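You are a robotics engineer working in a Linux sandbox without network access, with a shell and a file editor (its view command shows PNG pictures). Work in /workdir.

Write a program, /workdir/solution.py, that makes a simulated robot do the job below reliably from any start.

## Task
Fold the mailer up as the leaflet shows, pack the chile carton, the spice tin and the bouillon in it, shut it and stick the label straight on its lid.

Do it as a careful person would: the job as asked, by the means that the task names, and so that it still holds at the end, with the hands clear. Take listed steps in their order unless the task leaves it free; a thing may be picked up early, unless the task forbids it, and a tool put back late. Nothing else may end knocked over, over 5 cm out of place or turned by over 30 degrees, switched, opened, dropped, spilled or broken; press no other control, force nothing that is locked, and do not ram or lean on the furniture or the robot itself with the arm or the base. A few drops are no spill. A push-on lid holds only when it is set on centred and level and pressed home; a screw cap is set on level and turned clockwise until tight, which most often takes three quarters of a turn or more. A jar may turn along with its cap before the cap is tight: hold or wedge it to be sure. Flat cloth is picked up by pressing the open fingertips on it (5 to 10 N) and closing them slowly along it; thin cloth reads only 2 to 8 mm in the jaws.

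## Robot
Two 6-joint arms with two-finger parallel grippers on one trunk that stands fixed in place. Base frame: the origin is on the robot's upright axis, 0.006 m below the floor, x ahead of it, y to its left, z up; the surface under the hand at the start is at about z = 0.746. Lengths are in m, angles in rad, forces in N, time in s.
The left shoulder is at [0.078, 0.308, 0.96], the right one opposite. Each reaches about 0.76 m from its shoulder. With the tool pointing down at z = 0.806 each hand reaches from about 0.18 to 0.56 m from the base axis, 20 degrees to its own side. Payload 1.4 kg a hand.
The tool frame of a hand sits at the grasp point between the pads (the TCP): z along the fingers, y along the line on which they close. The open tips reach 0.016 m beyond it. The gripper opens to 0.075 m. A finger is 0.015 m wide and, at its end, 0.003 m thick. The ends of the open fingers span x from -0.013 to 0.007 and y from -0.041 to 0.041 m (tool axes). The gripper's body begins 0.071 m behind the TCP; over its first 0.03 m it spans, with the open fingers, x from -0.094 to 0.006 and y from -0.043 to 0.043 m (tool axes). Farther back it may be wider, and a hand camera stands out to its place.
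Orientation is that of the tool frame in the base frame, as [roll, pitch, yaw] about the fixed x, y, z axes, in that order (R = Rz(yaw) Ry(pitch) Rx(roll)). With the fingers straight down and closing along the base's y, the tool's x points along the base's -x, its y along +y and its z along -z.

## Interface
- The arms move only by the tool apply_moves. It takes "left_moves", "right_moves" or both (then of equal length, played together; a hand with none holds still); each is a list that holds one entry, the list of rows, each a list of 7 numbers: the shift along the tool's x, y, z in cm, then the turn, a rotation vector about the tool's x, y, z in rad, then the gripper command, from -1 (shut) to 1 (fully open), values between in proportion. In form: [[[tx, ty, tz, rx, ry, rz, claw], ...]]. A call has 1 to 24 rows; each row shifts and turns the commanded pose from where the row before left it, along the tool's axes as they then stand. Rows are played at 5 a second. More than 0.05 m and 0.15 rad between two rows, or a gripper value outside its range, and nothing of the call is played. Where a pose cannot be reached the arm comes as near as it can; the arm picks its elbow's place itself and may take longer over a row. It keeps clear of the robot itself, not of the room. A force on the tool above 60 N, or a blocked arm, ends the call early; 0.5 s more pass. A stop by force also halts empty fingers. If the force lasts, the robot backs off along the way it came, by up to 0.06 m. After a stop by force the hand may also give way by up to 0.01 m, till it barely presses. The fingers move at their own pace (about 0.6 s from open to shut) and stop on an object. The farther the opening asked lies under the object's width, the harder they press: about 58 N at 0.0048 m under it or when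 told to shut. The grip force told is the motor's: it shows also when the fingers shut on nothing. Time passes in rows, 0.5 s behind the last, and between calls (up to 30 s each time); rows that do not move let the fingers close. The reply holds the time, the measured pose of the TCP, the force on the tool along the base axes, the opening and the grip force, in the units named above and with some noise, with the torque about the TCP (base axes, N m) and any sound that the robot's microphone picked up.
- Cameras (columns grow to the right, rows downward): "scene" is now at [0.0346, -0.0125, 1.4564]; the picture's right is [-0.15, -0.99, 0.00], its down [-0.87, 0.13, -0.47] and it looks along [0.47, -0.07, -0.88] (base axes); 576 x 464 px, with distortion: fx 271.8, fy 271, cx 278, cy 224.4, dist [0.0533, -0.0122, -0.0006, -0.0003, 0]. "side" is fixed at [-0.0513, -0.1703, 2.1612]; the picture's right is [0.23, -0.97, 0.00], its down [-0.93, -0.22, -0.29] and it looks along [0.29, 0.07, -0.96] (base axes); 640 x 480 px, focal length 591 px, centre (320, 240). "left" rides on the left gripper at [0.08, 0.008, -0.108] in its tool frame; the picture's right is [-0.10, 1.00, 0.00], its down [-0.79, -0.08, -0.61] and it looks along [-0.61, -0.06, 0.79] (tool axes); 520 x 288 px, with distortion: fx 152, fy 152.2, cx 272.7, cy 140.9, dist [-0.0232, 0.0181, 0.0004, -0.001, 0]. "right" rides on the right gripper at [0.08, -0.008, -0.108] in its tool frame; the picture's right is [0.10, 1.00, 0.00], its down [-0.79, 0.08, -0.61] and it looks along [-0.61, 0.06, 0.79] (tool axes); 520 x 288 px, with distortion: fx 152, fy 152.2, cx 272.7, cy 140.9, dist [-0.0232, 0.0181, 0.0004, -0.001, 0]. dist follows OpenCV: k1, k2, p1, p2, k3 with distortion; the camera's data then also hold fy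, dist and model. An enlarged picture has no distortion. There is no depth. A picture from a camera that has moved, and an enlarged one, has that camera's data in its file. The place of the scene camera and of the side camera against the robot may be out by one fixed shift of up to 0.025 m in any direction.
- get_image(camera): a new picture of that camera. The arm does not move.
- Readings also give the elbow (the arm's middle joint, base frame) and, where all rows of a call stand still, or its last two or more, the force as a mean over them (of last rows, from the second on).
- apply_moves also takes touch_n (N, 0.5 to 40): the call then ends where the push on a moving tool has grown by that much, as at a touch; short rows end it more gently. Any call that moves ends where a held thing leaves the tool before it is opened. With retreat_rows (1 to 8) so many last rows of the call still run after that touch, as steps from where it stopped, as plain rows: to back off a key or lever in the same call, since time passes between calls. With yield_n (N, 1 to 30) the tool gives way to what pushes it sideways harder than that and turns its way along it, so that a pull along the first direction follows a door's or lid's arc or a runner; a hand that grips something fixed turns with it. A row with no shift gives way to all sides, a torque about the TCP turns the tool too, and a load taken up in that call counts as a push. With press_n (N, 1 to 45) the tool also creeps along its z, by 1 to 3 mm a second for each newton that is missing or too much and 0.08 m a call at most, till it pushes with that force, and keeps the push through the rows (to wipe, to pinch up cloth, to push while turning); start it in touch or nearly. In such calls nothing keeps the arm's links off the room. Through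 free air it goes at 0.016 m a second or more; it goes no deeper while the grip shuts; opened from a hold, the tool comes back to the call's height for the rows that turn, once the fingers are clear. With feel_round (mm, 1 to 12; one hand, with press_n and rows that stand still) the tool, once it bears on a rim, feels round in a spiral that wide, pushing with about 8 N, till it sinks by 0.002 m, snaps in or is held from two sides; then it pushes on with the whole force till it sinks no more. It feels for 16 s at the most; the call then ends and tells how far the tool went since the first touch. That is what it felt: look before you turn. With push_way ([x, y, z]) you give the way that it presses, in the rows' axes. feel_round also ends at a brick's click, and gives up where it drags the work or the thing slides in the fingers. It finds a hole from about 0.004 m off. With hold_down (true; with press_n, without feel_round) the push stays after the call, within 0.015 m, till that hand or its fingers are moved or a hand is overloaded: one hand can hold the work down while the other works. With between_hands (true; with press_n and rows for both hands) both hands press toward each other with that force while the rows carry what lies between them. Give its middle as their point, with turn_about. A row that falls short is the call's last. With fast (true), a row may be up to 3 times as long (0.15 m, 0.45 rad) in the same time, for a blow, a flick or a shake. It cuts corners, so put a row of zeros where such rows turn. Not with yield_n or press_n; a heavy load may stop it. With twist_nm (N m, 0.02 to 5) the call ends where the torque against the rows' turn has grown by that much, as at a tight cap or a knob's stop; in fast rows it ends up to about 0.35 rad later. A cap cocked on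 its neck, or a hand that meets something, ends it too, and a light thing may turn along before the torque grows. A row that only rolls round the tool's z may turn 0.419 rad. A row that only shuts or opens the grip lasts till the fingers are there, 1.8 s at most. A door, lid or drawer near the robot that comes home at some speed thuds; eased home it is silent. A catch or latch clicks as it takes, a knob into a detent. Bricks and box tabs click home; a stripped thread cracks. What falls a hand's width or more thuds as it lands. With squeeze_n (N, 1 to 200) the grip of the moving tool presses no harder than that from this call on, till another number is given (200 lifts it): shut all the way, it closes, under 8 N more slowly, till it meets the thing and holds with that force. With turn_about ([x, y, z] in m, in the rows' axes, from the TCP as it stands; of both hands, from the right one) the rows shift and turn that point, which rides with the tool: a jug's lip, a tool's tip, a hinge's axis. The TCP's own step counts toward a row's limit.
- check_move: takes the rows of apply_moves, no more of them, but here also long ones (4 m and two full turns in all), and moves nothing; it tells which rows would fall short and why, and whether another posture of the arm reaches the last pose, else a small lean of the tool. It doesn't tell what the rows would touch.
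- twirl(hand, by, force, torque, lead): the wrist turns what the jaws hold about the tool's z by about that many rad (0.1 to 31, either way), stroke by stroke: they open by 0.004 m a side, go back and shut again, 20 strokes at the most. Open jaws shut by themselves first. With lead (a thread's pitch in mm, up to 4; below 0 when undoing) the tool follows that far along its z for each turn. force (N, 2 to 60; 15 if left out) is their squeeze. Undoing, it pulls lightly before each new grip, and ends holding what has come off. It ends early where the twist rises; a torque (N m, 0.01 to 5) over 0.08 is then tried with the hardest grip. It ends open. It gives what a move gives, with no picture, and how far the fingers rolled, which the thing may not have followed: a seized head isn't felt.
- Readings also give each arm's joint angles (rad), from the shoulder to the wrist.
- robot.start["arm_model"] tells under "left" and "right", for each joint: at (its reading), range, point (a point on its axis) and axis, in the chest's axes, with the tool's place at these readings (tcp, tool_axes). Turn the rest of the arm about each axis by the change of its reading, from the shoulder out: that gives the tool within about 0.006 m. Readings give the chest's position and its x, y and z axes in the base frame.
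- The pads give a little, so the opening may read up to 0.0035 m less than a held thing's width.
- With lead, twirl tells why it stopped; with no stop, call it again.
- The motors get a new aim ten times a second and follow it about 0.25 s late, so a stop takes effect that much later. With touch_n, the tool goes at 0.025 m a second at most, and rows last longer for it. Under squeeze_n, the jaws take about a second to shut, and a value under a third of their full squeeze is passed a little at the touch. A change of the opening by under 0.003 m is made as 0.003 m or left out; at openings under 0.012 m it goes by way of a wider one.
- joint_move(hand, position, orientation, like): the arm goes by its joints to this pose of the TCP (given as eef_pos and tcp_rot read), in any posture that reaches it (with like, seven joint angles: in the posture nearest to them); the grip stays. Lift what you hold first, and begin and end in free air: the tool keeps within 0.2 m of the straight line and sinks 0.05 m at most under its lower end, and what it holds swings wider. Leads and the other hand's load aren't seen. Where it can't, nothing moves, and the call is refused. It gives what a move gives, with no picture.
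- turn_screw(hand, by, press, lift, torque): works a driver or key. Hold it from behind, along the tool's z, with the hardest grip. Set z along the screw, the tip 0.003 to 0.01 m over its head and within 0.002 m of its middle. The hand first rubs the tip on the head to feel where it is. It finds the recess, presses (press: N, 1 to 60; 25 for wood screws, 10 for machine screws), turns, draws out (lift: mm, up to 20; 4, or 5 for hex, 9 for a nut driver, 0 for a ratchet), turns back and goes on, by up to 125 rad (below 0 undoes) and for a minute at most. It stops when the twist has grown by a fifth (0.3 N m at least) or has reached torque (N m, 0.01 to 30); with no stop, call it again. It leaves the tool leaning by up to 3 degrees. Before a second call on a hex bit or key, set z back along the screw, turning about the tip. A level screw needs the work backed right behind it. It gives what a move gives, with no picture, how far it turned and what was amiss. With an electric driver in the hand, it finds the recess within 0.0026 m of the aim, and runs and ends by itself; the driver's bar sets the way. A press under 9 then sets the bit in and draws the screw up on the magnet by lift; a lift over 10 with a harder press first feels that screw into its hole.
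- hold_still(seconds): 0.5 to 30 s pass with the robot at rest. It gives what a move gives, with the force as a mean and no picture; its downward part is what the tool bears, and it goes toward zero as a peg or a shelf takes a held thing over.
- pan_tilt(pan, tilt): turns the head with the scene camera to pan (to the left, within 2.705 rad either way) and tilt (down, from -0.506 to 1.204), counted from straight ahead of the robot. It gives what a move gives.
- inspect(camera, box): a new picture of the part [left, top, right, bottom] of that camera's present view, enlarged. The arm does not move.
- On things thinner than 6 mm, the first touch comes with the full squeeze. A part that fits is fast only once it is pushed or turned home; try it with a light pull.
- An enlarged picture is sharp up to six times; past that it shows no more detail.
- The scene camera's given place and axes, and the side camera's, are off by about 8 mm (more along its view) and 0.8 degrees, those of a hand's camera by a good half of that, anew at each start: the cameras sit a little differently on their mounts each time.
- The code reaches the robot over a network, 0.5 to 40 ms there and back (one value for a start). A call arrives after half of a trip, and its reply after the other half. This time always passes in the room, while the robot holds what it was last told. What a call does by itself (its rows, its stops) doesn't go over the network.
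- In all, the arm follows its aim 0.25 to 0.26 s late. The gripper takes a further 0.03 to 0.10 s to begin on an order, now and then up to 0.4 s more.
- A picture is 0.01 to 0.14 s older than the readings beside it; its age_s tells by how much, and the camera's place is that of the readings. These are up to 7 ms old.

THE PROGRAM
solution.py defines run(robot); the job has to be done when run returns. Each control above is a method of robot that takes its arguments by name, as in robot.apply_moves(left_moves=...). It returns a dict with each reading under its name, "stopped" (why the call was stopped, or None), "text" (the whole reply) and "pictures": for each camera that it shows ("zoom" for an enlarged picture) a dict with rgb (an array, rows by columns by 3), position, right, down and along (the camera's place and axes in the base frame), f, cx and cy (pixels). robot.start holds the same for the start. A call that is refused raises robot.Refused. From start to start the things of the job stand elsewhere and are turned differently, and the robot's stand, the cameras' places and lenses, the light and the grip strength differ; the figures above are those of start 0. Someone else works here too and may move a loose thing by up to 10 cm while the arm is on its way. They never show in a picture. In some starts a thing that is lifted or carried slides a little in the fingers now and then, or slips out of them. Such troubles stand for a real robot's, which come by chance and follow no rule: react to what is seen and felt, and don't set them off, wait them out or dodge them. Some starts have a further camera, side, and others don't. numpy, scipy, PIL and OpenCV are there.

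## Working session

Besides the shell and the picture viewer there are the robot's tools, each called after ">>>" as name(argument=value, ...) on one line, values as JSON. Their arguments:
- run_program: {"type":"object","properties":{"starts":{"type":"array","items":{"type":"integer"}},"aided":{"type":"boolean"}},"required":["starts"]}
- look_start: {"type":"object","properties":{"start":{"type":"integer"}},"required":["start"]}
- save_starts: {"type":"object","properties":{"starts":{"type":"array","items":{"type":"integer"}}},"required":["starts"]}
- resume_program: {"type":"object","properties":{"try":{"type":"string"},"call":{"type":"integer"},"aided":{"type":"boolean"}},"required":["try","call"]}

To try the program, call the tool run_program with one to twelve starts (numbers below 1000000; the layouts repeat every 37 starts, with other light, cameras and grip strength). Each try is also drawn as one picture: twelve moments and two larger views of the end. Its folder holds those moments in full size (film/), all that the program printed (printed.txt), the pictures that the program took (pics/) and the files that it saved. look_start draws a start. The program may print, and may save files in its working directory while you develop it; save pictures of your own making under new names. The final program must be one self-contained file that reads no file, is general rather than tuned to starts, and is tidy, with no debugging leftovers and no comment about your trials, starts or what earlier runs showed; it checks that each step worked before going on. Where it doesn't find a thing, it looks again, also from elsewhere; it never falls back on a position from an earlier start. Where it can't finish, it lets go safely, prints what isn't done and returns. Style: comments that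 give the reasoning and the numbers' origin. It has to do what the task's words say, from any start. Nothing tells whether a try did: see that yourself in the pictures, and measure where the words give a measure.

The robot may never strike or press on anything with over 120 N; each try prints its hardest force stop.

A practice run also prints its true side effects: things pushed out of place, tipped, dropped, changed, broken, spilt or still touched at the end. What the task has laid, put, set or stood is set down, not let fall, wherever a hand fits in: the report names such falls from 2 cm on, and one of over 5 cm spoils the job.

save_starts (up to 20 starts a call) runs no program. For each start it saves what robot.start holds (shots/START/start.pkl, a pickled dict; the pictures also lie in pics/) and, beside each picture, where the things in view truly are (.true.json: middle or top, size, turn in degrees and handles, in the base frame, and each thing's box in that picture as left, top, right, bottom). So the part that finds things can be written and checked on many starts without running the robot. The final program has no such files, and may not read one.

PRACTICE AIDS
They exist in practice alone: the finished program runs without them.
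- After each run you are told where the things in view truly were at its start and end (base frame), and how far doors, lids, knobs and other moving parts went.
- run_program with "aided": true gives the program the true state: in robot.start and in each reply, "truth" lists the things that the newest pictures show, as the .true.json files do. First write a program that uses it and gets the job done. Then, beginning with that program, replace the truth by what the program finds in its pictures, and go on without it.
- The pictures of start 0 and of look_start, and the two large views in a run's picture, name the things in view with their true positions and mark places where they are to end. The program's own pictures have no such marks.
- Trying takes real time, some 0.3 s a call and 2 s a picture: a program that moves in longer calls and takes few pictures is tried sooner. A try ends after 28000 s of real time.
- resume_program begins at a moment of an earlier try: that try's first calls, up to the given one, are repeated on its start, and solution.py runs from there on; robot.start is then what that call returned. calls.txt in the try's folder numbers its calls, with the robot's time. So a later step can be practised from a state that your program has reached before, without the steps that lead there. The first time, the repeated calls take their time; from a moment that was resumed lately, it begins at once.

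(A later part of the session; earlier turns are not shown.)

```bash
cd /workdir && cat src/15_arm.py src/45_move.py
```

```text
# Every hand pose below is that of the middle of the fingers' end, in the tool's axes.
TIP = frame(pos=(1 * MM, 0, 16 * MM))

# A moving joint trails its command by about this much (rad), which is its friction over its stiffness.
FRICTION_LAG = np.array([4, 21, 12, 11, 13, 11]) * MM
STIFFNESS = np.array([80, 80, 80, 10, 10, 10])       # N m a rad, from the force readings when pressing on the table

# Expected size of each error of an arm: a shift and a turn of each of its six links (a joint's zero is the
# turn about its axis), joint zeros, play, sag per N m of gravity, and the shift and turn of the camera's mount.
ERROR_SIZES = np.concatenate([np.tile([0.0015] * 3 + [0.008] * 3, 6), [0.015, 0.015, 0.02, 0.04, 0.04, 0.04],
                              [0.003] * 6, [1e-6, 0.0015, 0.0015, 0.008, 0.008, 1e-6], [0.004] * 3 + [0.008] * 3])
MOUNT_ERROR = slice(54, 60)
NO_LOAD = np.zeros((0, 3))


class Arm:
    """What is known of one arm: its errors, its last reading and the command it holds."""

    def __init__(self, side, start):
        self.side = side
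        self.sign = 1 if side == "right" else -1        # its side along the mailer's x
        self.chain = Chain(start["arm_model"][side], np.array(start["chest position"]))
        self.set_errors(np.zeros(len(ERROR_SIZES)))
        self.lag = FRICTION_LAG.copy()
        self.way = np.zeros(6)      # which way each joint was last driven, -1 to 1
        self.trim = np.zeros(6)     # what the readings asked to be added to the command in this posture
        self.push = np.zeros(3)     # the force (N) that the fingertips are to exert
        self.claw = 1.0
        self.holding = False
        self.load = NO_LOAD         # points on what it carries, in the hand's frame
        self.mount = None           # its camera's told pose in the hand's frame
        self.read(start)
        self.adopt()

    def read(self, reply):
        rot = Rotation.from_euler("xyz", reply[self.side + "_tcp_rot"]).as_matrix()
        self.told = frame(rot, reply[self.side + "_eef_pos"])
        self.q = self.chain.solve(self.told)[0]
        self.width = reply[self.side + "_grip_width"]
        self.force = np.array(reply.get(self.side + "_mean force", reply[self.side + "_force"]))

    def adopt(self):
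        """Take the measured pose as the commanded one, as the robot does after a stop."""
        self.command, self.aim, self.goal = self.told, self.q, self.pose
        self.way, self.trim, self.push = np.zeros(6), np.zeros(6), np.zeros(3)

    def set_errors(self, errors):
        self.errors = errors
        self.offsets = errors[36:42] + np.sum(errors[:36].reshape(6, 6)[:, 3:] * self.chain.axes, axis=1)
        self.bends = [frame(pos=point) @ small_pose(v) @ frame(pos=-point)
                      for point, v in zip(self.chain.points, errors[:36].reshape(6, 6))]

    def weight_torques(self, q):
        """Gravity's torque at each joint, from rough link masses (kg); the calibration scales it."""
        tool, points, axes = self.chain.links(q)
        places = np.array([points[0], (points[1] + points[2]) / 2, (points[2] + points[3]) / 2, points[4],
                           carry(tool, self.chain.wrist), carry(tool, [-0.04, 0, -0.08])])
        masses = np.triu(np.tile([0, 1.4, 1.0, 0.45, 0.35, 0.7], (6, 1)))
        levers = masses @ places - masses.sum(1)[:, None] * points
        return 9.81 * (axes[:, 1] * levers[:, 0] - axes[:, 0] * levers[:, 1])

    def true_pose(self, q, way=0, torques=None):
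        """Where the fingertips truly are at these joint readings."""
        zeros, play, sag = self.errors[36:54].reshape(3, 6)
        angles = q + zeros + play * way + sag * (self.weight_torques(q) if torques is None else torques)
        pose = np.eye(4)
        for bend, point, axis, angle in zip(self.bends, self.chain.points, self.chain.axes, angles - self.chain.zero):
            rot = turn(axis, angle)
            pose = pose @ bend @ frame(rot, point - rot @ point)
        return pose @ self.chain.tool @ TIP

    @property
    def pose(self):
        return self.true_pose(self.q, self.way)

    def angles_for(self, pose, way=0):
        """The joint readings at which the fingertips are truly at this pose, and their margin to the limits."""
        nominal = pose @ inverse(TIP)
        for _ in range(3):
            q = self.chain.solve(nominal)[0]
            nominal = pose @ inverse(self.true_pose(q, way)) @ self.chain.pose(q)
        return self.chain.solve(nominal)

    def roughly(self, pose):
        """As angles_for, but quicker and to a degree or so: for planning."""
        q, margin = self.chain.solve(pose @ inverse(TIP))
        return q - self.offsets, margin

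    def lead_for(self, q, push):
        """How far each joint's command has to lead for the fingertips to exert a force."""
        tool, points, axes = self.chain.links(q)
        return np.cross(axes, (tool @ TIP)[:3, 3] - points) @ push / STIFFNESS

    def row_to(self, q):
        """The row that brings the joints to q: each is led by its friction lag the way it is going."""
        self.way = np.clip(self.way + (q - self.aim) / 0.002, -1, 1)
        self.aim = q
        lead = self.lag * self.way + self.trim + self.lead_for(q, self.push)
        pose = self.chain.pose(np.clip(q + lead, *(self.chain.limits + (0.02, -0.02)).T))
        step, self.command = inverse(self.command) @ pose, pose
        spin = Rotation.from_matrix(step[:3, :3]).as_rotvec()
        return [*map(float, 100 * step[:3, 3]), *map(float, spin), float(self.claw)]


def halves(row):
    """Two rows that together make this one."""
    shift, spin = np.array(row[:3]) / 2, np.array(row[3:6]) / 2
    later = Rotation.from_rotvec(-spin).apply(shift)
    return [[*map(float, part), *map(float, spin), row[6]] for part in (shift, later)]


def pointing(along, edge):
    """Tool axes with the fingers pointing along one direction and their straight edge (camera side) toward another."""
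    z = unit(along)
    x = unit(edge - z * (z @ edge))
    return np.column_stack([x, np.cross(z, x), z])


def leaning(arm, out, back=0, spin=0):
    """Tool axes (in the mailer's) of a hand that leans to its own side and back toward the robot, in degrees.
    Its camera is on the robot's side; a spin of 90 brings that to the hand's own side."""
    return (turn(EY, arm.sign * out * DEG) @ turn(EX, back * DEG) @ turn(EZ, arm.sign * spin * DEG)
            @ pointing(-EZ, -EY))


def claw_for(opening):
    return float(np.clip(opening / 0.0375 - 1, -1, 1))


class Step:
    """A pose for the fingertips, the force (N) and the opening (m) they are to have there, and the fewest rows to it."""

    def __init__(self, pose, push=None, opening=None, rows=1, folds=None):
        self.pose, self.push, self.opening, self.rows, self.folds = pose, push, opening, rows, folds

    def held(self, seconds):
        return [self, Step(self.pose, self.push, rows=round(5 * seconds), folds=self.folds)]


class Hands:
    """Moves both arms along paths of true fingertip poses."""

    def __init__(self, robot):
        self.robot = robot
        self.arms = {side: Arm(side, robot.start) for side in SIDES}
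        self.left, self.right = self.arms["left"], self.arms["right"]
        self.clicks = 0

    def read(self, reply):
        self.clicks += reply["text"].count("click")
        for arm in self.arms.values():
            arm.read(reply)

    def play(self, rows, **options):
        try:
            reply = self.robot.apply_moves(**{arm.side + "_moves": [r] for arm, r in rows.items()}, **options)
        except self.robot.Refused as refusal:
            reply = self.robot.hold_still(seconds=0.5) | {"stopped": str(refusal)}
        self.read(reply)
        short = [arm for arm in rows if arm.side + " hand out of reach" in reply["text"]]
        for arm in self.arms.values() if reply["stopped"] else short:
            self.restate(arm)
        return reply["stopped"] or ("out of reach" if short else None)

    def restate(self, arm):
        """After a stop or a row that fell short the robot's commanded pose is unknown: give it outright."""
        angles = Rotation.from_matrix(arm.told[:3, :3]).as_euler("xyz")
        arm.adopt()
        try:
            self.read(self.robot.joint_move(hand=arm.side, position=arm.told[:3, 3].tolist(), orientation=angles.tolist()))
        except self.robot.Refused:
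            pass

    def move(self, paths, pace=0.025, by_joints=False, rest=2, **options):
        """Take each arm through its steps (equally many for each), at up to `pace` m a row; tell why it stopped."""
        paths = {arm: [s if isinstance(s, Step) else Step(s) for s in (path if isinstance(path, list) else [path])]
                 for arm, path in paths.items()}
        rows = {arm: [] for arm in paths}
        for steps in zip(*paths.values()):
            legs = [(arm, step, arm.angles_for(step.pose, arm.way)[0]) for arm, step in zip(paths, steps)]
            count = 1
            for arm, step, angles in legs:
                # A row may turn 0.15 rad; 0.1 leaves room for the friction leads changing sides.
                gap = inverse(arm.goal) @ step.pose
                spin = max(np.linalg.norm(rotvec(gap[:3, :3])), *np.abs(angles - arm.aim))
                count = max(count, step.rows, np.linalg.norm(gap[:3, 3]) / pace, spin / 0.1)
            count = int(np.ceil(count))
            for arm, step, angles in legs:
                aim, push, claw = arm.aim, arm.push, arm.claw
                if np.allclose(step.pose, arm.goal):
                    angles = aim
                for t in np.arange(1, count + 1) / count:
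                    if step.push is not None:
                        arm.push = push + t * (step.push - push)
                    if step.opening is not None:
                        arm.claw = claw + t * (claw_for(step.opening) - claw)
                    if by_joints or angles is aim:
                        rows[arm].append(arm.row_to(aim + t * (angles - aim)))
                    else:
                        rows[arm].append(arm.row_to(arm.angles_for(blend(arm.goal, step.pose, t), arm.way)[0]))
                arm.goal = step.pose
        for arm in rows:
            rows[arm] += [[0.0] * 6 + [float(arm.claw)]] * rest
        holds = {arm: Step(arm.goal, arm.push, rows=3) for arm in self.arms.values() if arm not in rows and arm.push.any()}
        stopped = self.play_all(rows, **options)
        if stopped and holds:       # a stop also lets off the hand that stood still
            self.move(holds)
        return stopped

    def play_all(self, rows, **options):
        """Play any number of rows, halving those that are too long for one."""
        steps, todo = [], list(zip(*rows.values()))
        while todo:
            step = todo.pop(0)
            if all(np.linalg.norm(row[:3]) < 4.9 and np.linalg.norm(row[3:6]) < 0.148 for row in step):
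                steps.append(step)
            else:
                todo[:0] = zip(*map(halves, step))
        for first in range(0, len(steps), 24):
            stopped = self.play(dict(zip(rows, map(list, zip(*steps[first:first + 24])))), **options)
            if stopped:
                return stopped
        return None

    def settle(self, *arms, within=0.8 * MM, tries=3):
        """In free air: correct the command by the readings until the fingertips are where they should be."""
        for _ in range(tries):
            off = [arm for arm in arms if np.linalg.norm(arm.pose[:3, 3] - arm.goal[:3, 3]) > within]
            if not off:
                return
            for arm in off:
                error = arm.aim - arm.q
                moves = np.abs(error) > 0.0012
                onward = moves & (error * arm.way > 0)
                arm.trim = np.clip(np.where(onward, arm.trim + error, np.where(moves, 0, arm.trim)), -0.03, 0.03)
                arm.way = np.where(moves & ~onward, np.sign(error), arm.way)
            self.play_all({arm: [arm.row_to(arm.aim), arm.row_to(arm.aim)] for arm in off})


# ------------------------------------------------------------ planned moves

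NO_PUSH = np.zeros(3)


def is_firm(push):
    return push is not None and np.linalg.norm(push) > 5


def moved(steps, shift):
    return [Step(shifted(step.pose, shift), step.push, step.opening, step.rows, step.folds) for step in steps]


class Manoeuvre:
    """Steps for one arm that depend on some settings, each (preferred, least, most), which planning may vary."""

    def __init__(self, arm, make, touch={}, **free):
        self.arm, self.make, self.touch, self.free = arm, make, touch, free
        self.settings, self.performed = None, False

    def steps(self):
        return self.make(**self.settings)


class Mover:
    """Plans and plays moves that keep clear of the room and of the other arm."""

    def __init__(self, hands, room):
        self.hands, self.room, self.mailer = hands, room, room.mailer
        self.left, self.right = hands.left, hands.right
        self.steadying = None       # the arm that last held the mailer for the other

    def other(self, arm):
        return self.left if arm is self.right else self.right

    def balls_of(self, arm, steps=None):
        """The balls that cover an arm along some steps, or else as it stands: in its true and in its commanded postures."""
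        states = [(arm.roughly(step.pose)[0], step.push) for step in steps or ()] or [(arm.aim, arm.push)]
        real, commanded = [q for q, _ in states], [q + arm.lead_for(q, push) for q, push in states if is_firm(push)]
        return [np.reshape([arm_balls(arm, q) for q in postures], (-1, len(BALL_RADII), 3)) for postures in (real, commanded)]

    def strains(self, arm, steps, touch={}, beside=None):
        """The worst strains along some steps. `beside` are steps that the other arm takes meanwhile or later."""
        other, opening, worst = self.other(arm), (arm.claw + 1) * 0.0375, {}
        others = self.balls_of(other, beside)
        swept = [flap for step in beside or () if step.folds for flap in raised_flaps(self.mailer, step.folds)]
        for step in steps:
            opening = opening if step.opening is None else step.opening
            q, margin = arm.roughly(step.pose)
            flaps = raised_flaps(self.mailer, step.folds) + (swept if step is steps[-1] else [])
            strains = self.room.strains(arm, step.pose, q, opening, flaps, others, touch)
            if is_firm(step.push):
                # The robot checks its commanded posture, which under a firm push is well off the true one.
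                strains |= self.room.body_strains(arm_balls(arm, q + arm.lead_for(q, step.push)), others, real=False)
            for name, strain in (strains | {"reach": 150 * max(0.12 - margin, 0)}).items():
                worst[name] = max(worst.get(name, 0), strain)
        return worst

    def plan(self, manoeuvre, beside=None):
        """Choose a manoeuvre's settings; gives the strain that is left."""
        def cost(settings):
            return sum(self.strains(manoeuvre.arm, manoeuvre.make(**settings), manoeuvre.touch, beside).values())

        manoeuvre.settings = search(cost, manoeuvre.free, manoeuvre.settings)
        return cost(manoeuvre.settings)

    def easiest(self, manoeuvres):
        strains = {manoeuvre: self.plan(manoeuvre) for manoeuvre in manoeuvres}
        best = min(strains, key=lambda manoeuvre: strains[manoeuvre] + reluctance(manoeuvre.free, manoeuvre.settings))
        return strains[best], best

    def steps_for(self, manoeuvre, beside=None):
        self.plan(manoeuvre, beside)
        return manoeuvre.steps()

    def rest_pose(self, arm):
        return frame(pointing(-EZ, -EX), (0.3, -arm.sign * 0.36, self.room.table + 0.2))

    def way_strains(self, arm, postures, opening):
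        """The strains all along a way through some postures."""
        flaps, others = raised_flaps(self.mailer), self.balls_of(self.other(arm))
        passed = [q for a, b in zip(postures, postures[1:]) for q in np.linspace(a, b, int(np.abs(b - a).max() / 0.06) + 2)]
        poses = [arm.chain.pose(q + arm.offsets) @ TIP for q in passed]
        lowest = min(poses[0][2, 3], poses[-1][2, 3], self.room.table + 0.04) - 5 * MM
        return np.array([max(lowest - pose[2, 3], 0) / MM + sum(self.room.strains(arm, pose, q, opening, flaps, others, load=arm.load).values())
                         for pose, q in zip(poses, passed)])

    def clear_way(self, arm, pose, opening):
        """The postures to pass on the way to a pose. Plain ways are tried first, then ways over random places near
        both ends, and then the best one is varied, till no part of it is tighter than its ends."""
        def allowed(q):
            return np.clip(q, *(arm.chain.limits + (0.12, -0.12)).T)

        def aside(at, back=0.09, shift=(0, 0, 0)):
            return allowed(arm.roughly(shifted(at @ frame(pos=-back * EZ), shift))[0])

        def anywhere(at):
            return aside(at, random.uniform(0, 0.12), random.uniform((-0.08, -0.1, 0), (0.03, 0.1, 0.12)))

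        def ways():
            over = [aside(end, 0, (max(here[2, 3], pose[2, 3]) + 0.025 - end[2, 3]) * EZ) for end in (here, pose)]
            yield from ([], over, [aside(pose)], [aside(here)], [aside(here), aside(pose)], [aside(here), home, aside(pose)])
            yield from ([anywhere(here), *[home][:count % 2], anywhere(pose)] for count in range(20))
            yield from ([allowed(q + random.normal(0, 0.15, 6) * (random.random() < 0.6)) for q in best or [home]] for _ in range(80))

        here, home, random = arm.goal, arm.roughly(self.rest_pose(arm))[0], np.random.default_rng(0)
        least, best = np.inf, None
        for way in (way for way in ways() if all(arm.chain.solve(arm.chain.pose(q))[1] > 0.05 for q in way)):
            strains = self.way_strains(arm, [arm.aim, *way, arm.roughly(pose)[0]], opening)
            if np.all(strains < 2 + np.maximum(np.minimum.accumulate(strains), np.minimum.accumulate(strains[::-1])[::-1])):
                return way
            if strains @ strains + 5 * len(strains) < least:
                least, best = strains @ strains + 5 * len(strains), way
        return best

    def travel(self, arm, pose, opening=None, rest=0):
        """Go through free air to a pose."""
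        way, arm.trim = self.clear_way(arm, pose, max(arm.width, (arm.claw + 1) * 0.0375, opening or 0)), np.zeros(6)
        self.move(arm, [Step(via, opening=opening) for via in (*map(arm.true_pose, way), pose)], pace=0.04, by_joints=True, rest=rest)

    def reach(self, arm, step):
        self.travel(arm, step.pose, step.opening, rest=1)
        if np.linalg.norm(arm.pose[:3, 3] - arm.goal[:3, 3]) > 0.015:
            raise Trouble(f"something is in the {arm.side} hand's way")

    def parked(self, arm):
        return np.allclose(arm.goal, self.rest_pose(arm), atol=0.03)

    def park(self, *arms):
        for arm in arms:
            if not self.parked(arm):
                self.travel(arm, self.rest_pose(arm), rest=2)

    def let_go(self, arm):
        opened = [Step(arm.goal, opening=arm.width + 0.028, rows=4)] * arm.holding
        lifted = Step(shifted(arm.goal, (0.085 if arm.holding else 0.03) * EZ), rows=2)
        self.hands.move({arm: [Step(arm.goal, NO_PUSH, rows=3), *opened, lifted]}, rest=0)
        arm.holding = False

    def withdraw(self, *arms):
        """Let go and park; a hand that holds the mailer down goes last. An arm that is stopped tries again after the other."""
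        for arm in 3 * sorted(arms, key=lambda arm: arm is self.steadying):
            if not self.parked(arm):
                self.let_go(arm)
                with suppress(Trouble):
                    self.park(arm)
        if not all(map(self.parked, arms)):
            raise Trouble("the arms cannot get clear")

    def move_both(self, paths, **options):
        if min(arm.roughly(step.pose)[1] for arm, steps in paths.items() for step in steps) < -0.08:
            raise Trouble("that is out of reach")
        stopped = self.hands.move(paths, **options)
        if stopped:
            self.room.caution += 5 * MM * ("meet" in stopped or "reach" in stopped)
            raise Trouble(stopped)

    def move(self, arm, steps, **options):
        self.move_both({arm: steps}, **options)

    def rub(self, steps):
        """Take one step with card sliding between the fingers, which the robot takes for a lost load and stops."""
        for _ in range(4):
            try:
                return self.move_both({arm: [step] for arm, step in steps.items()})
            except Trouble as trouble:
                if "left the tool" not in str(trouble):
                    raise

    def bear_on(self, steps, ways, leads):
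        """Take a step with one or both arms against springs of uncertain force. The arms are soft, so each aims
        ahead by its lead; that grows here as long as the hand is found off along one of its ways."""
        for _ in range(4):
            self.rub({arm: moved([step], leads.setdefault(arm, np.zeros(3)))[0] for arm, step in steps.items()})
            short = {arm: ways[arm] @ (step.pose - arm.pose)[:3, 3] for arm, step in steps.items()}
            off = [arm for arm in steps if np.abs(short[arm]).max() > 2.8 * MM]
            if not off:
                break
            for arm in off:     # correcting all of it would make the joints hunt
                leads[arm] = np.clip(leads[arm] + 0.7 * np.clip(short[arm], -9 * MM, 9 * MM) @ ways[arm], -0.028, 0.028)
        for step in steps.values():
            self.mailer.angles |= step.folds or {}

    def perform(self, manoeuvre):
        first, *steps = self.steps_for(manoeuvre)
        self.reach(manoeuvre.arm, first)
        self.move(manoeuvre.arm, steps, rest=0)
        manoeuvre.performed = True
        self.park(manoeuvre.arm)

    def grip(self, arm, force):
        arm.claw, arm.holding = -1.0, True
        self.move(arm, [Step(arm.goal, rows=5)], squeeze_n=force)

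    def wait(self, seconds):
        self.hands.robot.hold_still(seconds=seconds)
```

```bash
cd /workdir && cat lg; cat dev.py | head -120; ls -d */*083_start* 2>/dev/null | head -3
```

```text
#!/bin/bash
# ./lg start from to : log lines of the newest run of that start between two call numbers
d=$(ls -d runs/*start$1 | tail -1); awk -v a=$2 -v b=${3:-9999} '{for(i=1;i<=2;i++) if($i ~ /^[0-9]+$/){n=$i;break}} n>=a && n<=b' $d/log.txt | cut -c1-${W:-150}
# ---------------------------------------------------------------- dev helpers
import pickle, os, time, sys, io, traceback
from PIL import Image
cv2.setNumThreads(1)
np.set_printoptions(precision=4, suppress=True, linewidth=170)
class D:
    job=None; T0=None; M0=None; k=0; out=None; truth={}; seen={}; dry=False; use_truth=False; quiet=False; keep=True; t0=time.process_time()
def say(*a,loud=False):
    t=' '.join(' '.join(str(x) for x in a).split())
    if D.dry or loud: print(t)
    if not D.dry:
        D.out=D.out or open('log.txt','w'); D.out.write(t+'\n'); D.out.flush()
def extra(r): return [l for l in r['text'].split('\n') if l and not l.startswith(('time:','left_','right_','chest ','head pan','stops so far')) and 'joints allow' not in l]
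class Rec:
    def __init__(s, robot, n=0):
        s.r = robot; s.start = robot.start; s.Refused = robot.Refused; s.n = n; s.last = robot.start; s.note(s.start)
    def note(s,r):
        if 'time' in r: s.time=r['time']
        for t in r.get('truth',()): D.truth[t['name']]=t|{'n':s.n}
    def __getattr__(s, name):
        def f(**k):
            try: r = getattr(s.r, name)(**k)
            except s.Refused as e: say('!! refused',s.n,name,e); raise
            if name=='check_move': return r
            s.n += 1; s.last = r; s.note(r); e=extra(r)
            if e and name not in ('get_image','inspect','pan_tilt'): say('!!',s.n,where(),*e)
            return r
        return f
def where():
    f=sys._getframe(1)
    while f and ('job' not in f.f_locals or f.f_code.co_name[0]=='<'): f=f.f_back
    return f.f_code.co_name if f else ''
SHORT={'front wall':'F','back wall':'B','lid':'lid','tuck flap':'tuck'}
for _s in SIDES:
    for _a,_b in (('front ear','fe'),('back ear','be'),('outer wall','o'),('wall top','t'),('inner wall','i'),('lid wing','w')): SHORT[_s+' '+_a]=_s[0].upper()+_b
def read_pose(r,s): return frame(Rotation.from_euler('xyz',r[s+'_tcp_rot']).as_matrix(), r[s+'_eef_pos'])
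def ints(v,k=1): return ','.join(str(int(round(x*k))) for x in v)
def changed(k,v):
    if isinstance(v,str) and D.seen.get(k)==v or not isinstance(v,str) and abs(D.seen.get(k,0)-v)<(1 if abs(v)<4 else 2.5): return False
    D.seen[k]=v; return True
def tru():
    t=D.truth; out=[]
    for n in ('mailer',*PACKS,'label','label feeder'):
        if n in t:
            m=t[n]; M=f"{n.split()[-1][:3].upper()}{ints(m['centre'],1000)}/{m['yaw']:.0f}/{m['tilt']}"
            if changed(n,M): out.append(M)
    return ' '.join(out+[f"{b}{t['mailer '+a]['now']:.{int(abs(t['mailer '+a]['now'])<4)}f}" for a,b in SHORT.items() if 'mailer '+a in t and changed(b,t['mailer '+a]['now'])])
def TM():
    t=D.truth; c=np.array(t['mailer']['centre']); a=[t['mailer']['yaw']*DEG]
    for n,o in (('right outer wall',0),('left outer wall',np.pi),('back wall',-np.pi/2),('front wall',np.pi/2)):
        if t.get('mailer '+n,{}).get('n')==t['mailer']['n']: d=t['mailer '+n]['pivot']-c; a.append(a[0]+wrap(np.arctan2(d[1],d[0])+o-a[0]))
    return frame(turn(EZ,np.mean(a)),c)
def true_pose(n):
    t=D.truth[n]; return D.M0@inverse(D.T0)@(TM() if n=='mailer' else frame(turn(EZ,t['yaw']*DEG),t['centre']))
def show(tag,arms):
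    j=D.job; M=j.mailer.pose; f=lambda T:carry(inverse(M),T[:3,3])*1000; r=j.hands.robot
    say(r.n,tag,*[f"{a.side[0]}{ints(f(a.goal))} e{ints(f(a.pose)-f(a.goal))} f{ints(a.force@M[:3,:3])}"+(f" w{a.width*1000:.1f}/{r.last[a.side+'_grip_force']:.0f}" if a.width>.001 and r.last.get(a.side+'_grip_force',0)>1.5 else '') for a in arms],'|',tru())
def save_pic(rgb,name=None):
    im=np.ascontiguousarray(rgb); n=D.job.hands.robot.n; cv2.putText(im,str(n),(5,25),0,.8,(255,255,0),2); D.k+=1; Image.fromarray(im).save(name or f's{D.k:02d}.png')
def snap(arm=None,at=(0,20,30),w=260):
    j=D.job; v=j.eyes.view(arm,None if arm and w==260 else carry(j.mailer.pose,np.array(at)*MM)+w*MM*BALL); save_pic(np.uint8(np.clip(v.rgb*220,0,255)))
def hook(owner,name):
    def deco(f):
        old=getattr(owner,name) if owner else globals()[name]; g=lambda *a,**k:f(old,*a,**k)
        setattr(owner,name,g) if owner else globals().__setitem__(name,g)
    return deco
@hook(Hands,'move')
def _(old,s,paths,**k):
    st=old(s,paths,**k)
    if not D.dry and (st or not k.get('by_joints')): show(where(),paths)
    elif not D.dry and (t:=tru()): say(s.robot.n,where(),'travel |',t)
    return st
@hook(Mover,'plan')
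def _(old,s,m,beside=None):
    t=time.process_time(); c=old(s,m,beside)
    if m.free and c>8 and (D.dry or not D.quiet): say('plan',m.arm.side[0],getattr(m.make,'func',m.make).__qualname__.replace('.<locals>.make',''),' '.join(f'{k}={v:.2g}' if abs(v)<1 else f'{k}={v:.0f}' for k,v in m.settings.items()),'|',*[f'{SHORT.get(k,k)}:{v:.0f}' for k,v in s.strains(m.arm,m.steps(),m.touch,beside).items() if v>1],f'({time.process_time()-t:.0f}s)')
    return c
@hook(Mover,'easiest')
def _(old,s,ms):
    D.quiet=True; c,m=old(s,ms); D.quiet=False
    if not D.dry and c>5: say('easiest',m.arm.side[0],getattr(m.make,'func',m.make).__qualname__.split('.')[0],ints(m.settings.values()),*[f'{SHORT.get(k,k)}:{v:.0f}' for k,v in s.strains(m.arm,m.steps(),m.touch).items() if v>1])
    return c,m
@hook(None,'choose_work_place')
def _(old,*a): T=old(*a); t=ints(place_of(T)*(100,100,1/DEG)); changed('place',t) and say('place',t); return T
_print=print
def print(*a,**k):
    if not D.dry and str(a[0]).strip() and sys._getframe(1).f_code.co_name!='say': say('>>',*a)
    _print(*a,**k)
@hook(Mover,'clear_way')
def _(old,s,arm,pose,o):
    w=old(s,arm,pose,o); S=s.way_strains(arm,[arm.aim,*w,arm.roughly(pose)[0]],o)
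    if S.max()>max(S[0],S[-1])+5 or S.max()>30: say('travel strain',where(),arm.side[0],ints([S[0],S.max(),S[-1]]),*[f'{SHORT.get(k,k)}:{v:.0f}' for k,v in s.strains(arm,[Step(pose,opening=o)]).items() if v>9])
    return w
D.lags={}
@hook(Mover,'travel')
def _(old,s,arm,*a,**k):
    old(s,arm,*a,**k)
    if k.get('rest',0)>=2 and not D.dry: D.lags.setdefault(arm.side,[]).append((arm.chain.solve(arm.command)[0]-arm.q,arm.way,arm.q,arm.weight_torques(arm.q))); pickle.dump(D.lags,open('lags.pkl','wb'))
@hook(Job,'recheck')
def _(old,s,name,camera=None,*a,**k):
    ok=old(s,name,camera,*a,**k); e=''
    if ok and name in D.truth and D.M0 is not None: T=s.room.things[name].pose; G=inverse(true_pose(name))@T; e=f'err {ints(G[:3,3],1000)}/{wrap(place_of(G)[2]/DEG,180):.0f}'
    if not D.dry: say(s.hands.robot.n,'recheck',name,camera and camera.side,ok,f'{D.match:.2f}',e)
    return ok
@hook(None,'likeness')
def _(old,*a): D.match=old(*a); return D.match
@hook(None,'seek_leaflet')
def _(old,*a): r=old(*a); say('leaflet',f'{r[0]:.2f}',ints(r[1].pose[:3,3],1000)); return r
@hook(None,'fit_errors')
def _(old,shots,*a):
    M=old(shots,*a); say('calibrated on',len(shots),'shots')
    if 'mailer' in D.truth: D.M0,D.T0=M,TM(); say('gauge',ints(place_of(inverse(D.T0)@M)*(1000,1000,1/DEG)),round((M-D.T0)[2,3]*1000))
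    return M
@hook(None,'fit_mailer')
def _(old,views,mailer,creases,unsure):
    t=time.process_time(); match,seen=old(views,mailer,creases,unsure); n=D.job.hands.robot.n; e=[]; true=None
    if D.M0 is not None and D.job.room.slack==0 and D.truth['mailer']['n']>n-len(views):
        true=Mailer(true_pose('mailer'),{k:D.truth['mailer '+k]['now'] for k in SHORT if 'mailer '+k in D.truth}); g=place_of(inverse(true.pose)@seen.pose)*(1000,1000,1/DEG)
        if np.abs(g*(1,1,3)).max()>1.5: e.append(f'{g[0]:.1f},{g[1]:.1f}/{g[2]:.1f}')
        tot=lambda m,k:m.angles[k]+m.angles[k.replace('inner wall','wall top')]*('inner' in k)
runs/083_start0
runs/083_start11
runs/083_start18
```

```bash
cd /workdir && for s in 0 3 5 7 8 9 11 18 22 23; do echo "== $s"; grep -E "put_in|recheck (bou|spi|chi)" runs/083_start$s/log.txt | awk '/put_in/{p=1} p' | grep -E "put_in [lr]-?[0-9]+,-?[0-9]+,-?[0-9]{1,2} |plan" | grep -vE "[lr]-?[0-9]{3}," | cut -c1-110 | head -15 | tail -9; done
```

```text
== 0
406 put_in l-54,7,14 e-1,-2,3 f0,-1,3 w50.8/10 | CAR396,107,766/-1/17
407 put_in l-54,7,14 e-2,-2,1 f0,-1,2 | CAR396,110,758/0/0
429 put_in l11,4,38 e-3,-5,-5 f0,0,0 w47.7/17 | TIN393,44,785/-180/1
433 put_in l2,4,7 e0,-2,0 f2,1,-2 w47.7/17 | TIN396,51,758/-180/0
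434 put_in l2,4,7 e0,-2,0 f2,1,-2 | TIN397,51,758/-180/0
435 put_in l1,4,98 e5,3,7 f0,-1,-2 |
522 put_in r51,-3,44 e2,-1,-7 f-2,1,-1 w44.9/11 | BOU394,2,788/-180/17
526 put_in r57,-3,13 e-4,2,11 f0,-1,1 w44.9/11 | BOU397,1,774/-180/15
527 put_in r57,-3,13 e-3,3,11 f0,0,1 | TIN397,54,758/179/0 BOU398,0,757/-180/0
== 3
415 put_in l-54,5,14 e-3,-2,0 f0,0,1 w50.2/11 | CAR398,50,761/-176/17
416 put_in l-54,5,14 e-4,-1,0 f-1,-1,2 | MAI403,-5,743/-86/0 CAR399,53,754/-176/0
437 put_in l11,12,38 e-3,-3,-6 f0,0,0 w47.3/16 | TIN413,-12,771/-176/2
441 put_in l2,12,7 e5,0,7 f3,1,0 w47.3/16 | MAI404,-4,743/-86/0 CAR400,53,754/-176/0 TIN416,-12,754/-176/1
442 put_in l2,12,7 e2,1,6 f3,1,0 | TIN416,-11,753/-176/0
443 put_in l1,12,98 e4,3,4 f0,0,-2 | TIN415,-11,753/-177/0
493 put_in r51,-2,44 e0,-1,-1 f0,0,1 w44.6/11 | BOU408,-52,789/-176/16
494 put_in r57,-2,13 e-6,7,15 f0,-2,8 w44.6/11 | MAI411,0,743/-83/0 CAR404,57,754/-173/0 TIN423,-6,753/-174/0 
496 put_in r51,5,30 e0,0,0 f0,1,3 w44.6/11 |
== 5
392 put_in l-54,-6,14 e0,0,-1 f0,-1,1 w51.0/13 | CAR390,88,762/-175/16
393 put_in l-54,-6,14 e-1,-1,0 f0,-1,3 | CAR389,91,755/-175/0
415 put_in l11,-2,38 e-3,-3,-4 f0,0,0 w47.6/15 | TIN395,29,782/6/1
419 put_in l2,-2,7 e4,1,2 f2,1,-1 w47.6/14 | TIN398,31,757/6/0
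420 put_in l2,-2,7 e5,1,3 f3,1,-1 | TIN398,31,754/6/0
421 put_in l1,-2,98 e8,4,6 f0,0,-2 |
461 put_in r51,-1,44 e2,-3,-4 f0,0,1 w45.2/12 | BOU398,-15,788/7/16
465 put_in r57,-1,13 e2,1,3 f0,0,1 w45.2/12 | TIN398,33,754/5/0 BOU403,-20,764/7/16
466 put_in r57,-1,13 e2,0,3 f0,-1,1 | TIN398,37,754/4/0 BOU403,-22,754/6/0
== 7
443 put_in l-54,-2,14 e-1,0,1 f0,0,0 w53.2/12 | CAR401,29,751/178/17
444 put_in l-54,-2,14 e-1,0,1 f0,0,1 | CAR401,31,743/178/0
465 put_in l11,-1,38 e-5,-4,-4 f0,0,0 w47.7/14 | TIN399,-29,770/-2/1
469 put_in l2,-1,7 e-1,0,0 f2,2,-1 w47.7/15 | TIN400,-26,743/-3/0
470 put_in l2,-1,7 e0,0,0 f2,2,-1 | CAR402,32,743/178/0
471 put_in l1,-1,98 e5,4,5 f0,0,-1 |
492 put_in r51,-4,44 e1,-2,-3 f0,-1,0 w45.2/14 | BOU398,-74,777/-1/17
496 put_in r57,-4,13 e-1,2,4 f0,0,1 w45.2/15 | TIN401,-24,743/-2/0 BOU402,-77,753/-1/16
497 put_in r57,-4,13 e-1,4,4 f0,0,1 | CAR402,33,743/178/0 TIN403,-18,743/-2/0 BOU402,-79,742/-2/0
== 8
445 put_in l-54,5,14 e-2,-3,1 f-1,-1,4 w51.2/15 | MAI390,41,747/-93/0 CAR393,97,765/-4/17
446 put_in l-54,5,14 e-1,-3,2 f0,0,1 | CAR393,99,758/-4/0
467 put_in l11,2,38 e-2,-5,-5 f0,0,1 w48.1/9 | TIN392,33,783/-3/1
471 put_in l2,2,7 e2,-1,2 f2,2,-2 w48.1/10 | TIN396,36,760/-4/0
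472 put_in l2,2,7 e3,0,2 f2,2,-1 | TIN396,36,757/-4/0
473 put_in l1,2,98 e6,4,7 f0,0,-2 |
511 put_in r51,-4,44 e1,-4,-7 f-3,1,-1 w45.6/11 | BOU383,-10,786/-4/16
515 put_in r57,-4,13 e0,0,9 f0,-1,1 w45.6/11 | BOU387,-14,771/-4/16
516 put_in r57,-4,13 e0,0,9 f1,-1,2 | MAI390,43,747/-93/0 CAR393,100,758/-4/0 TIN397,39,757/-4/0 BOU388,-16,75
== 9
370 put_in l-54,-3,14 e-3,-3,0 f0,-1,2 w51.4/13 | CAR401,125,760/179/17
371 put_in l-54,-3,14 e-5,-3,1 f0,-2,4 | MAI403,70,742/-90/0 CAR402,128,752/179/0
394 put_in l11,8,38 e-3,-6,-5 f0,0,0 w47.8/16 | TIN404,61,775/-1/2
397 put_in l2,8,7 e6,-1,2 f2,1,0 w47.8/15 | TIN410,61,752/-1/0
398 put_in l2,8,7 e4,0,2 f2,1,-1 |
399 put_in l1,8,98 e6,7,6 f0,0,-1 |
418 put_in r51,-1,44 e-1,-7,-9 f-3,2,-1 w45.6/9 | BOU397,21,781/1/16
422 put_in r57,-1,13 e4,-1,6 f1,-1,3 w45.6/10 | MAI404,70,742/-90/0 BOU403,10,765/1/18
423 put_in r57,-1,13 e4,0,5 f1,-1,3 | MAI405,73,742/-90/0 CAR403,130,752/179/0 TIN411,65,752/-2/0 BOU404,7,751
== 11
349 put_in l-54,8,14 e-2,-1,2 f-1,-1,2 w50.6/11 | MAI401,4,747/-87/0 CAR402,60,764/3/16
350 put_in l-54,8,14 e-2,0,0 f-1,-1,2 | CAR402,62,757/3/0
406 put_in l11,6,38 e-3,-4,-5 f0,0,0 w47.7/15 | TIN404,-4,783/-177/1
410 put_in l2,6,7 e3,1,5 f2,1,-1 w47.7/15 | TIN408,0,763/-177/0
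411 put_in l2,6,7 e4,2,6 f2,2,-1 | TIN408,0,757/-177/0
412 put_in l1,6,98 e6,5,9 f0,0,-1 |
434 put_in r51,12,44 e1,-2,-3 f-1,0,0 w44.5/11 | BOU413,-47,784/3/16
438 put_in r57,12,13 e1,-1,5 f1,-2,3 w44.5/10 | TIN409,1,757/-177/0 BOU414,-53,762/3/16
439 put_in r57,12,13 e2,-2,1 f0,-1,1 | TIN409,9,757/-179/0 BOU414,-54,756/3/0
== 18
512 put_in l-54,1,14 e1,1,0 f1,0,1 w50.4/9 | CAR409,137,756/3/16
513 put_in l-54,1,14 e1,1,0 f0,0,1 | CAR409,139,748/3/0
536 put_in l11,-1,38 e-5,-5,-6 f-1,0,1 w47.9/15 | TIN407,80,773/-176/1
539 put_in l2,-1,7 e4,-2,2 f2,2,-2 w47.9/15 | TIN410,80,750/-177/1
540 put_in l2,-1,7 e5,1,3 f2,2,-1 | TIN410,79,747/-178/0
541 put_in l1,-1,98 e9,4,8 f0,0,-1 |
577 put_in r51,-1,44 e2,-1,-10 f-4,3,-1 w45.1/10 | BOU409,34,773/-177/17
581 put_in r57,-1,13 e-4,1,16 f-1,-2,11 w44.8/10 | TIN411,79,747/-177/0 BOU412,35,769/-177/16
582 put_in r57,-1,13 e-3,3,17 f-1,-2,11 | TIN413,81,747/-177/0 BOU413,32,747/-179/0
== 22
533 put_in l-54,8,14 e0,2,4 f0,0,1 w51.1/13 | CAR406,43,751/179/17
534 put_in l-54,8,14 e0,2,4 f0,0,1 | CAR406,44,743/178/0
556 put_in l11,7,38 e-2,-4,-5 f0,0,1 w47.7/14 | TIN399,-19,768/-2/1
560 put_in l2,7,7 e3,3,1 f2,2,-1 w47.7/14 | TIN406,-15,744/-1/0
561 put_in l2,7,7 e2,3,0 f3,2,-1 | TIN406,-15,743/-1/0
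562 put_in l1,7,98 e6,6,4 f0,0,-2 |
589 put_in l51,17,44 e-5,-2,-5 f-3,-2,0 w45.1/12 | TIN406,-16,743/-1/0 BOU402,-58,765/179/15
593 put_in l57,17,13 e2,3,8 f-3,-2,5 w45.1/12 | MAI399,-10,733/-91/0 CAR408,45,743/177/0 TIN409,-13,743/-2/0 B
594 put_in l57,17,13 e3,3,5 f-2,-1,3 | MAI400,-10,733/-91/0 BOU408,-71,742/179/0
== 23
391 put_in l-54,6,14 e-3,-2,2 f0,0,2 w51.4/14 | MAI414,50,742/-85/0 CAR410,106,759/5/17
392 put_in l-54,6,14 e-4,-2,1 f0,0,2 | CAR410,106,752/5/0
413 put_in l11,3,38 e-5,-4,-6 f0,0,1 w47.7/15 | TIN417,42,778/-175/1
417 put_in l2,3,7 e0,1,-1 f2,1,-1 w47.7/15 | TIN421,47,752/-175/0
418 put_in l2,3,7 e0,1,-1 f2,1,-1 |
419 put_in l1,3,98 e5,7,5 f1,-1,0 |
439 put_in r51,8,44 e1,-2,-3 f0,0,1 w47.4/11 | BOU424,-1,785/-175/15
443 put_in r57,8,13 e-8,9,16 f0,-1,6 w47.4/11 | MAI423,54,742/-82/0 CAR416,111,752/7/0 TIN431,52,752/-173/0 BO
444 put_in r57,8,13 e-8,10,16 f1,-2,6 | TIN432,53,752/-173/0 BOU435,2,751/-175/0
```

```bash
cd /workdir && cat src/30_mailer.py | sed -n 1,91p; W=130 ./lg 28 307 335; cat tmp/ed.py
```

```text
# ------------------------------------------------------- the mailer's panels

def oblong(x0, x1, y0, y1):
    return [(x0, y0), (x1, y0), (x1, y1), (x0, y1)]


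def list_panels():
    """For each panel: its parent, a point on their crease, the way it lies from there, and its corners (flat, mm)."""
    panels = {
        "floor": (None, (0, 0), EX, oblong(-103.3, 103.3, -66.5, 66.5)),
        "front wall": ("floor", (0, -66.5), -EY, oblong(-100, 100, -129.4, -66.5)),
        "back wall": ("floor", (0, 66.5), EY, oblong(-100, 100, 66.5, 129.5)),
        "lid": ("back wall", (0, 129.5), EY, oblong(-92, 92, 129.5, 259)),
        "tuck flap": ("lid", (0, 259), EY, [(-87, 259), (87, 259), (87, 299), (80.7, 310.7), (69, 316.9),
                                            (-69, 316.9), (-80.7, 310.7), (-87, 299)])}
    ear = np.array([(100, 70.5), (162.5, 70.5), (162.5, 111.8), (138, 124.8), (100, 127.4)])
    wing = [(92, 133.7), (104, 136), (115.7, 143.2), (131, 161.3), (146, 187), (146, 234.4), (92, 253)]
    for side, sign in (("left ", -1), ("right ", 1)):
        for name, parent, crease, corners in (
                ("front ear", "front wall", 100, ear * (1, -1)), ("back ear", "back wall", 100, ear),
                ("outer wall", "floor", 103.3, oblong(103.3, 166.3, -68, 68)),
                ("wall top", side + "outer wall", 166.3, oblong(166.3, 173.2, -63.7, 63.7)),
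                ("inner wall", side + "wall top", 173.2, [(173.2, -63.4), (234.7, -60.5), (234.7, 60.5), (173.2, 63.4)]),
                ("lid wing", "lid", 92, wing)):
            panels[side + name] = (parent, (sign * crease, 0), sign * EX, np.multiply(corners, (sign, 1)))
    return {name: (parent, np.append(crease, 0) * MM, np.cross(way, EZ), np.pad(corners, ((0, 0), (0, 1))) * MM)
            for name, (parent, crease, way, corners) in panels.items()}


PANELS = list_panels()
LEVERS = {"back wall": 0.25, "lid": 0.19}     # how far the card reaches from a crease, where that is much over 0.07 m


def panel_skin(name):
    """A panel's two faces, and its narrow sides: each with its outward normal and whether it is a crease."""
    corners = PANELS[name][3]
    creases = [panel[1:3] for other, panel in PANELS.items() if name in (other, panel[0]) and other != "floor"]
    sides = []
    for a, b in zip(corners, np.roll(corners, -1, axis=0)):
        normal = np.cross(b - a, EZ)
        creased = any(np.abs(np.cross([a, b] - point, axis)).max() < MM for point, axis in creases)
        sides.append((np.array([end + up * CARD * EZ for end in (a, b) for up in (-0.5, 0.5)]),
                      normal * np.sign(normal @ (a - corners.mean(0))), creased))
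    return (corners - CARD / 2 * EZ, corners + CARD / 2 * EZ), sides


SKINS = {name: panel_skin(name) for name in PANELS}


@lru_cache(maxsize=512)
def folded_frames(angles):
    frames = {None: NO_MOVE}
    for angle, (name, (parent, crease, axis, _)) in zip(angles, PANELS.items()):
        rot = turn(axis, angle * DEG)
        frames[name] = frames[parent] @ frame(rot, crease - rot @ crease)
    return frames


class Mailer:
    """Where the mailer is and how far each crease is folded (degrees)."""

    def __init__(self, pose, angles=None):
        self.pose = pose
        self.angles = dict.fromkeys(PANELS, 0.0) | (angles or {})

    def folded(self, folds=None):
        """For each panel, the pose that takes its flat coordinates to the mailer's, with some creases set otherwise."""
        return folded_frames(tuple((self.angles | (folds or {})).values()))

    def corners(self):
        return np.vstack([carry(self.pose @ self.folded()[name], panel[3]) for name, panel in PANELS.items()])

    def looks(self, eye):
        """The shapes that show from a point, from far to near. The card is teal (1) but for its cut edges (0)."""
        frames, layers = self.folded(), []
        for name, (faces, sides) in SKINS.items():
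            pose = self.pose @ frames[name]
            seen_from = (eye - pose[:3, 3]) @ pose[:3, :3]
            shapes = [(side, int(creased)) for side, normal, creased in sides if normal @ (seen_from - side[0]) > 0]
            shapes.append((faces[int(seen_from[2] > 0)], 1))
            layers.append((carry(pose, faces[0].mean(0))[2], [(carry(pose, points), value) for points, value in shapes]))
        return [shape for _, shapes in sorted(layers, key=lambda layer: layer[0]) for shape in shapes]

    def hand(self, at, rot, part=(0, 0, 0)):
        """The hand's pose with a part of it (mm from the middle of the tips) at a point (mm, the mailer's axes)."""
        return self.pose @ frame(rot, np.multiply(at, MM)) @ frame(pos=np.multiply(part, -MM))

    def way(self, vector):
        return self.pose[:3, :3] @ np.asarray(vector, float)


308 recheck bouillon None True 0.98 err 1,2,1/-0
309 recheck chile carton None True 0.99 err 0,1,1/0
310 recheck label feeder None True 0.98 err 1,1,0/0
311 recheck spice tin None True 0.91 err -2,-2,0/-0
313 by_front_wall l-65,-75,35 e-3,-8,-8 f1,1,2 | Lfe94
314 by_front_wall l-65,-75,35 e-2,-2,-6 f1,-1,1 w2.2/35 | MAI412,100,732/-88/0 F77
315 by_front_wall l-67,-70,30 e-1,-1,-2 f-1,-2,20 w2.2/35 | MAI413,100,732/-88/0 F88
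319 play l-71,-69,46 e-4,-2,-5 f0,2,-2 w2.2/35 r249,-3,21 e-1,-1,-1 f0,0,1 | MAI411,107,745/-88/5 F84 Lo3.5
320 play r211,-3,21 e7,-3,-3 f2,-1,0 | MAI409,111,744/-87/5
321 play l-66,-69,30 e-11,-7,-2 f-10,-3,23 w2.4/35 r197,-3,45 e4,1,-1 f3,3,-2 | MAI407,114,732/-86/0 F89 Lo0.7 Ro11 Rt16 Ri14
323 play r183,-3,127 e-4,-3,1 f-1,0,-2 | MAI408,113,732/-86/0 Ro0.0 Rt22 Ri-1.4
324 play l-66,-69,30 e-11,-6,-2 f-8,-2,22 w2.2/35 |
327 look 0.98 Ro0+5 Ri20-8
328 insist l-54,-63,115 e0,4,0 f1,0,-1 | MAI409,109,732/-87/0
332 look 0.98 Ri20-2
333 recheck bouillon None True 0.98 err 1,2,1/-0
334 recheck chile carton None True 0.99 err 0,1,1/0
335 recheck label feeder None True 0.98 err 1,1,0/0
def sub(f,a,b,n=1):
    f='/workdir/'+f if '/' in f or f.startswith('dev') else __import__('glob').glob('/workdir/src/'+f+'*')[0]
    s=open(f).read(); assert a in s,(f,a); open(f,'w').write(s.replace(a,b) if n==0 else s.replace(a,b,n))
def cut(f,a,b,new):
    f='/workdir/'+f if '/' in f else __import__('glob').glob('/workdir/src/'+f+'*')[0]
    s=open(f).read(); i=s.index(a); k=s.index(b,i) if b else len(s); open(f,'w').write(s[:i]+new+s[k:]); return s[i:k]
```

```bash
cd /workdir && sed -n '/^class Edge/,/^def /p' src/48_slide.py; for s in 0 3 5 7 8 9 11 18 22 23; do echo "== $s"; grep -E "^[0-9]+ play l.* r|^[0-9]+ play r.* l|play [rl]-?18[0-9],.*,12[0-9] " runs/083_start$s/log.txt | sed -E 's/ f-?[0-9]+,-?[0-9]+,-?[0-9]+//g; s/ w[0-9.]+\/[0-9]+//' | awk 'NR==3||NR==4||NR==7||NR==8' | cut -c1-130; done
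```

```text
class Edge:
    """A place on a free edge of the flat blank. `inward` is square to the edge, `camera` runs along it.
    The hand is open by `fork` mm and leans outward by `ramp` degrees, so that only its outer finger touches;
    it may also lean along the edge."""

    def __init__(self, mailer, at, inward, camera, fork=34, ramp=12, lean=0):
        self.mailer, self.at, self.inward, self.camera = mailer, np.append(at, 0), unit(inward), unit(camera)
        self.fork, self.ramp, self.lean = fork, ramp, lean
        self.pad = -np.sign(np.cross(-EZ, self.camera) @ self.inward) * fork / 2      # the outer finger's tool y

    def step(self, inset, rise, push=(0, 0), ramp=None, lean=0, rows=3, folds=None):
        """The outer finger's tip so far in from the edge and so high, pushing inward and upward."""
        axes = (turn(np.cross(-EZ, self.inward), (ramp or self.ramp) * DEG) @ turn(np.cross(EZ, self.camera), (self.lean + lean) * DEG)
                @ pointing(-EZ, self.camera))
        pose = self.mailer.hand(self.at + inset * self.inward + rise * EZ, axes, (0, self.pad, 0))
        return Step(pose, self.mailer.way(push[0] * self.inward + push[1] * EZ), self.fork * MM, rows, folds)


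def mirrored(places):
== 0
319 play r183,8,127 e-3,0,1 | Ro47 Rt1.4 Ri1.4
326 play r74,145,253 e0,1,-2 | MAI393,64,748/-88/0 B86 lid2.5 tuck1.5
362 play l-183,-3,127 e2,-3,2 | Lo90 Lt1.4 Li1.4
== 3
335 play r183,-3,127 e-3,-2,4 | MAI408,7,743/-85/0 Rbe91 Ro47 Rt1.4 Ri1.4
371 play r50,-68,54 e2,-3,-3 l-249,-3,21 e0,-2,-3 | MAI405,1,764/-84/6
549 play r32,69,224 e1,-1,-4 | lid-0.9
571 play r150,23,155 e0,-3,-3 | MAI411,-1,743/-84/0 BOU415,-59,753/-174/0 lid-2.2 Rw88
== 5
288 play r183,-4,127 e-1,-3,0 | Rbe91 Ro47 Rt1.4 Ri1.4
327 play r42,-68,50 e4,-6,-5 l-249,-3,21 e-1,-4,-3 | MAI394,41,763/-82/7
510 play r36,70,224 e2,-1,-5 | lid-0.5
532 play r150,24,155 e3,-1,-4 | lid-2.0 Rw88
== 7
331 play r183,-3,127 e-1,-1,3 | Ro47 Rt1.4 Ri1.4
372 play r52,-69,51 e4,-2,-4 l-249,-3,21 e-3,-3,-1 | MAI405,-18,754/-89/6
520 play r158,13,165 e-2,3,5 | TIN400,-18,743/-3/0 BOU399,-79,742/-3/0 lid-1.1 Rw37
528 play r149,23,157 e-1,0,0 | BOU400,-79,742/-3/0 lid-7 Rw92
== 8
340 play r183,-22,127 e-3,-1,2 | MAI405,161,747/-90/0 Rbe91 Ro47 Rt6 Ri1.4
392 play r33,-68,52 e3,-6,-5 l-249,-3,21 e0,-4,-3 | MAI383,44,766/-91/6
564 play r117,42,207 e0,-3,0 | MAI384,43,747/-94/0 TIN391,39,757/-5/0 BOU383,-16,757/-4/0 lid-2.6 tuck70
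== 9
290 play r183,-3,127 e-4,-1,0 | Ro48 Rt1.4 Ri1.4
326 play r37,-69,50 e2,-6,-6 l-249,-3,21 e1,-5,-1 | MAI399,67,760/-89/6
== 11
269 play r183,-3,127 e-1,-3,1 | MAI407,11,747/-86/0 Rbe91 Ro47 Rt1.3 Ri1.4
304 play r51,-68,50 e3,-6,-3 l-249,-3,21 e-1,-2,-4 | MAI399,3,767/-86/6
483 play r32,69,224 e1,-1,-1 | lid-1.0
== 18
366 play r183,-21,127 e-2,0,1 | MAI407,100,738/-87/0 Ro47 Rt1.3 Ri1.4
432 play r40,-68,51 e5,-3,-8 l-249,-6,21 e-1,-3,-1 | MAI407,87,753/-86/6
630 play r109,35,211 e0,1,-2 | lid-4 tuck65
== 22
404 play r183,-7,127 e-2,0,1 | MAI415,108,733/-87/0 Rbe91 Ro48 Rt1.4 Ri1.4
458 play r53,-69,49 e3,-5,-5 l-249,-3,21 e0,0,-2 | MAI399,-6,752/-89/6
623 play r149,21,155 e1,-1,-4 | lid-7 Rw91
== 23
308 play r183,-5,127 e-2,-2,1 | MAI409,51,742/-84/0 Ro47 Rt1.3 Ri1.4
345 play r43,-69,50 e2,-4,-4 l-249,-10,21 e-2,-1,-2 | MAI408,44,761/-84/6
526 play r150,24,155 e0,-2,-4 | MAI411,1,742/-88/0 CAR411,58,752/1/0 TIN418,-5,752/-180/0 BOU419,-53,751/179/0 lid-7 Rw89
```

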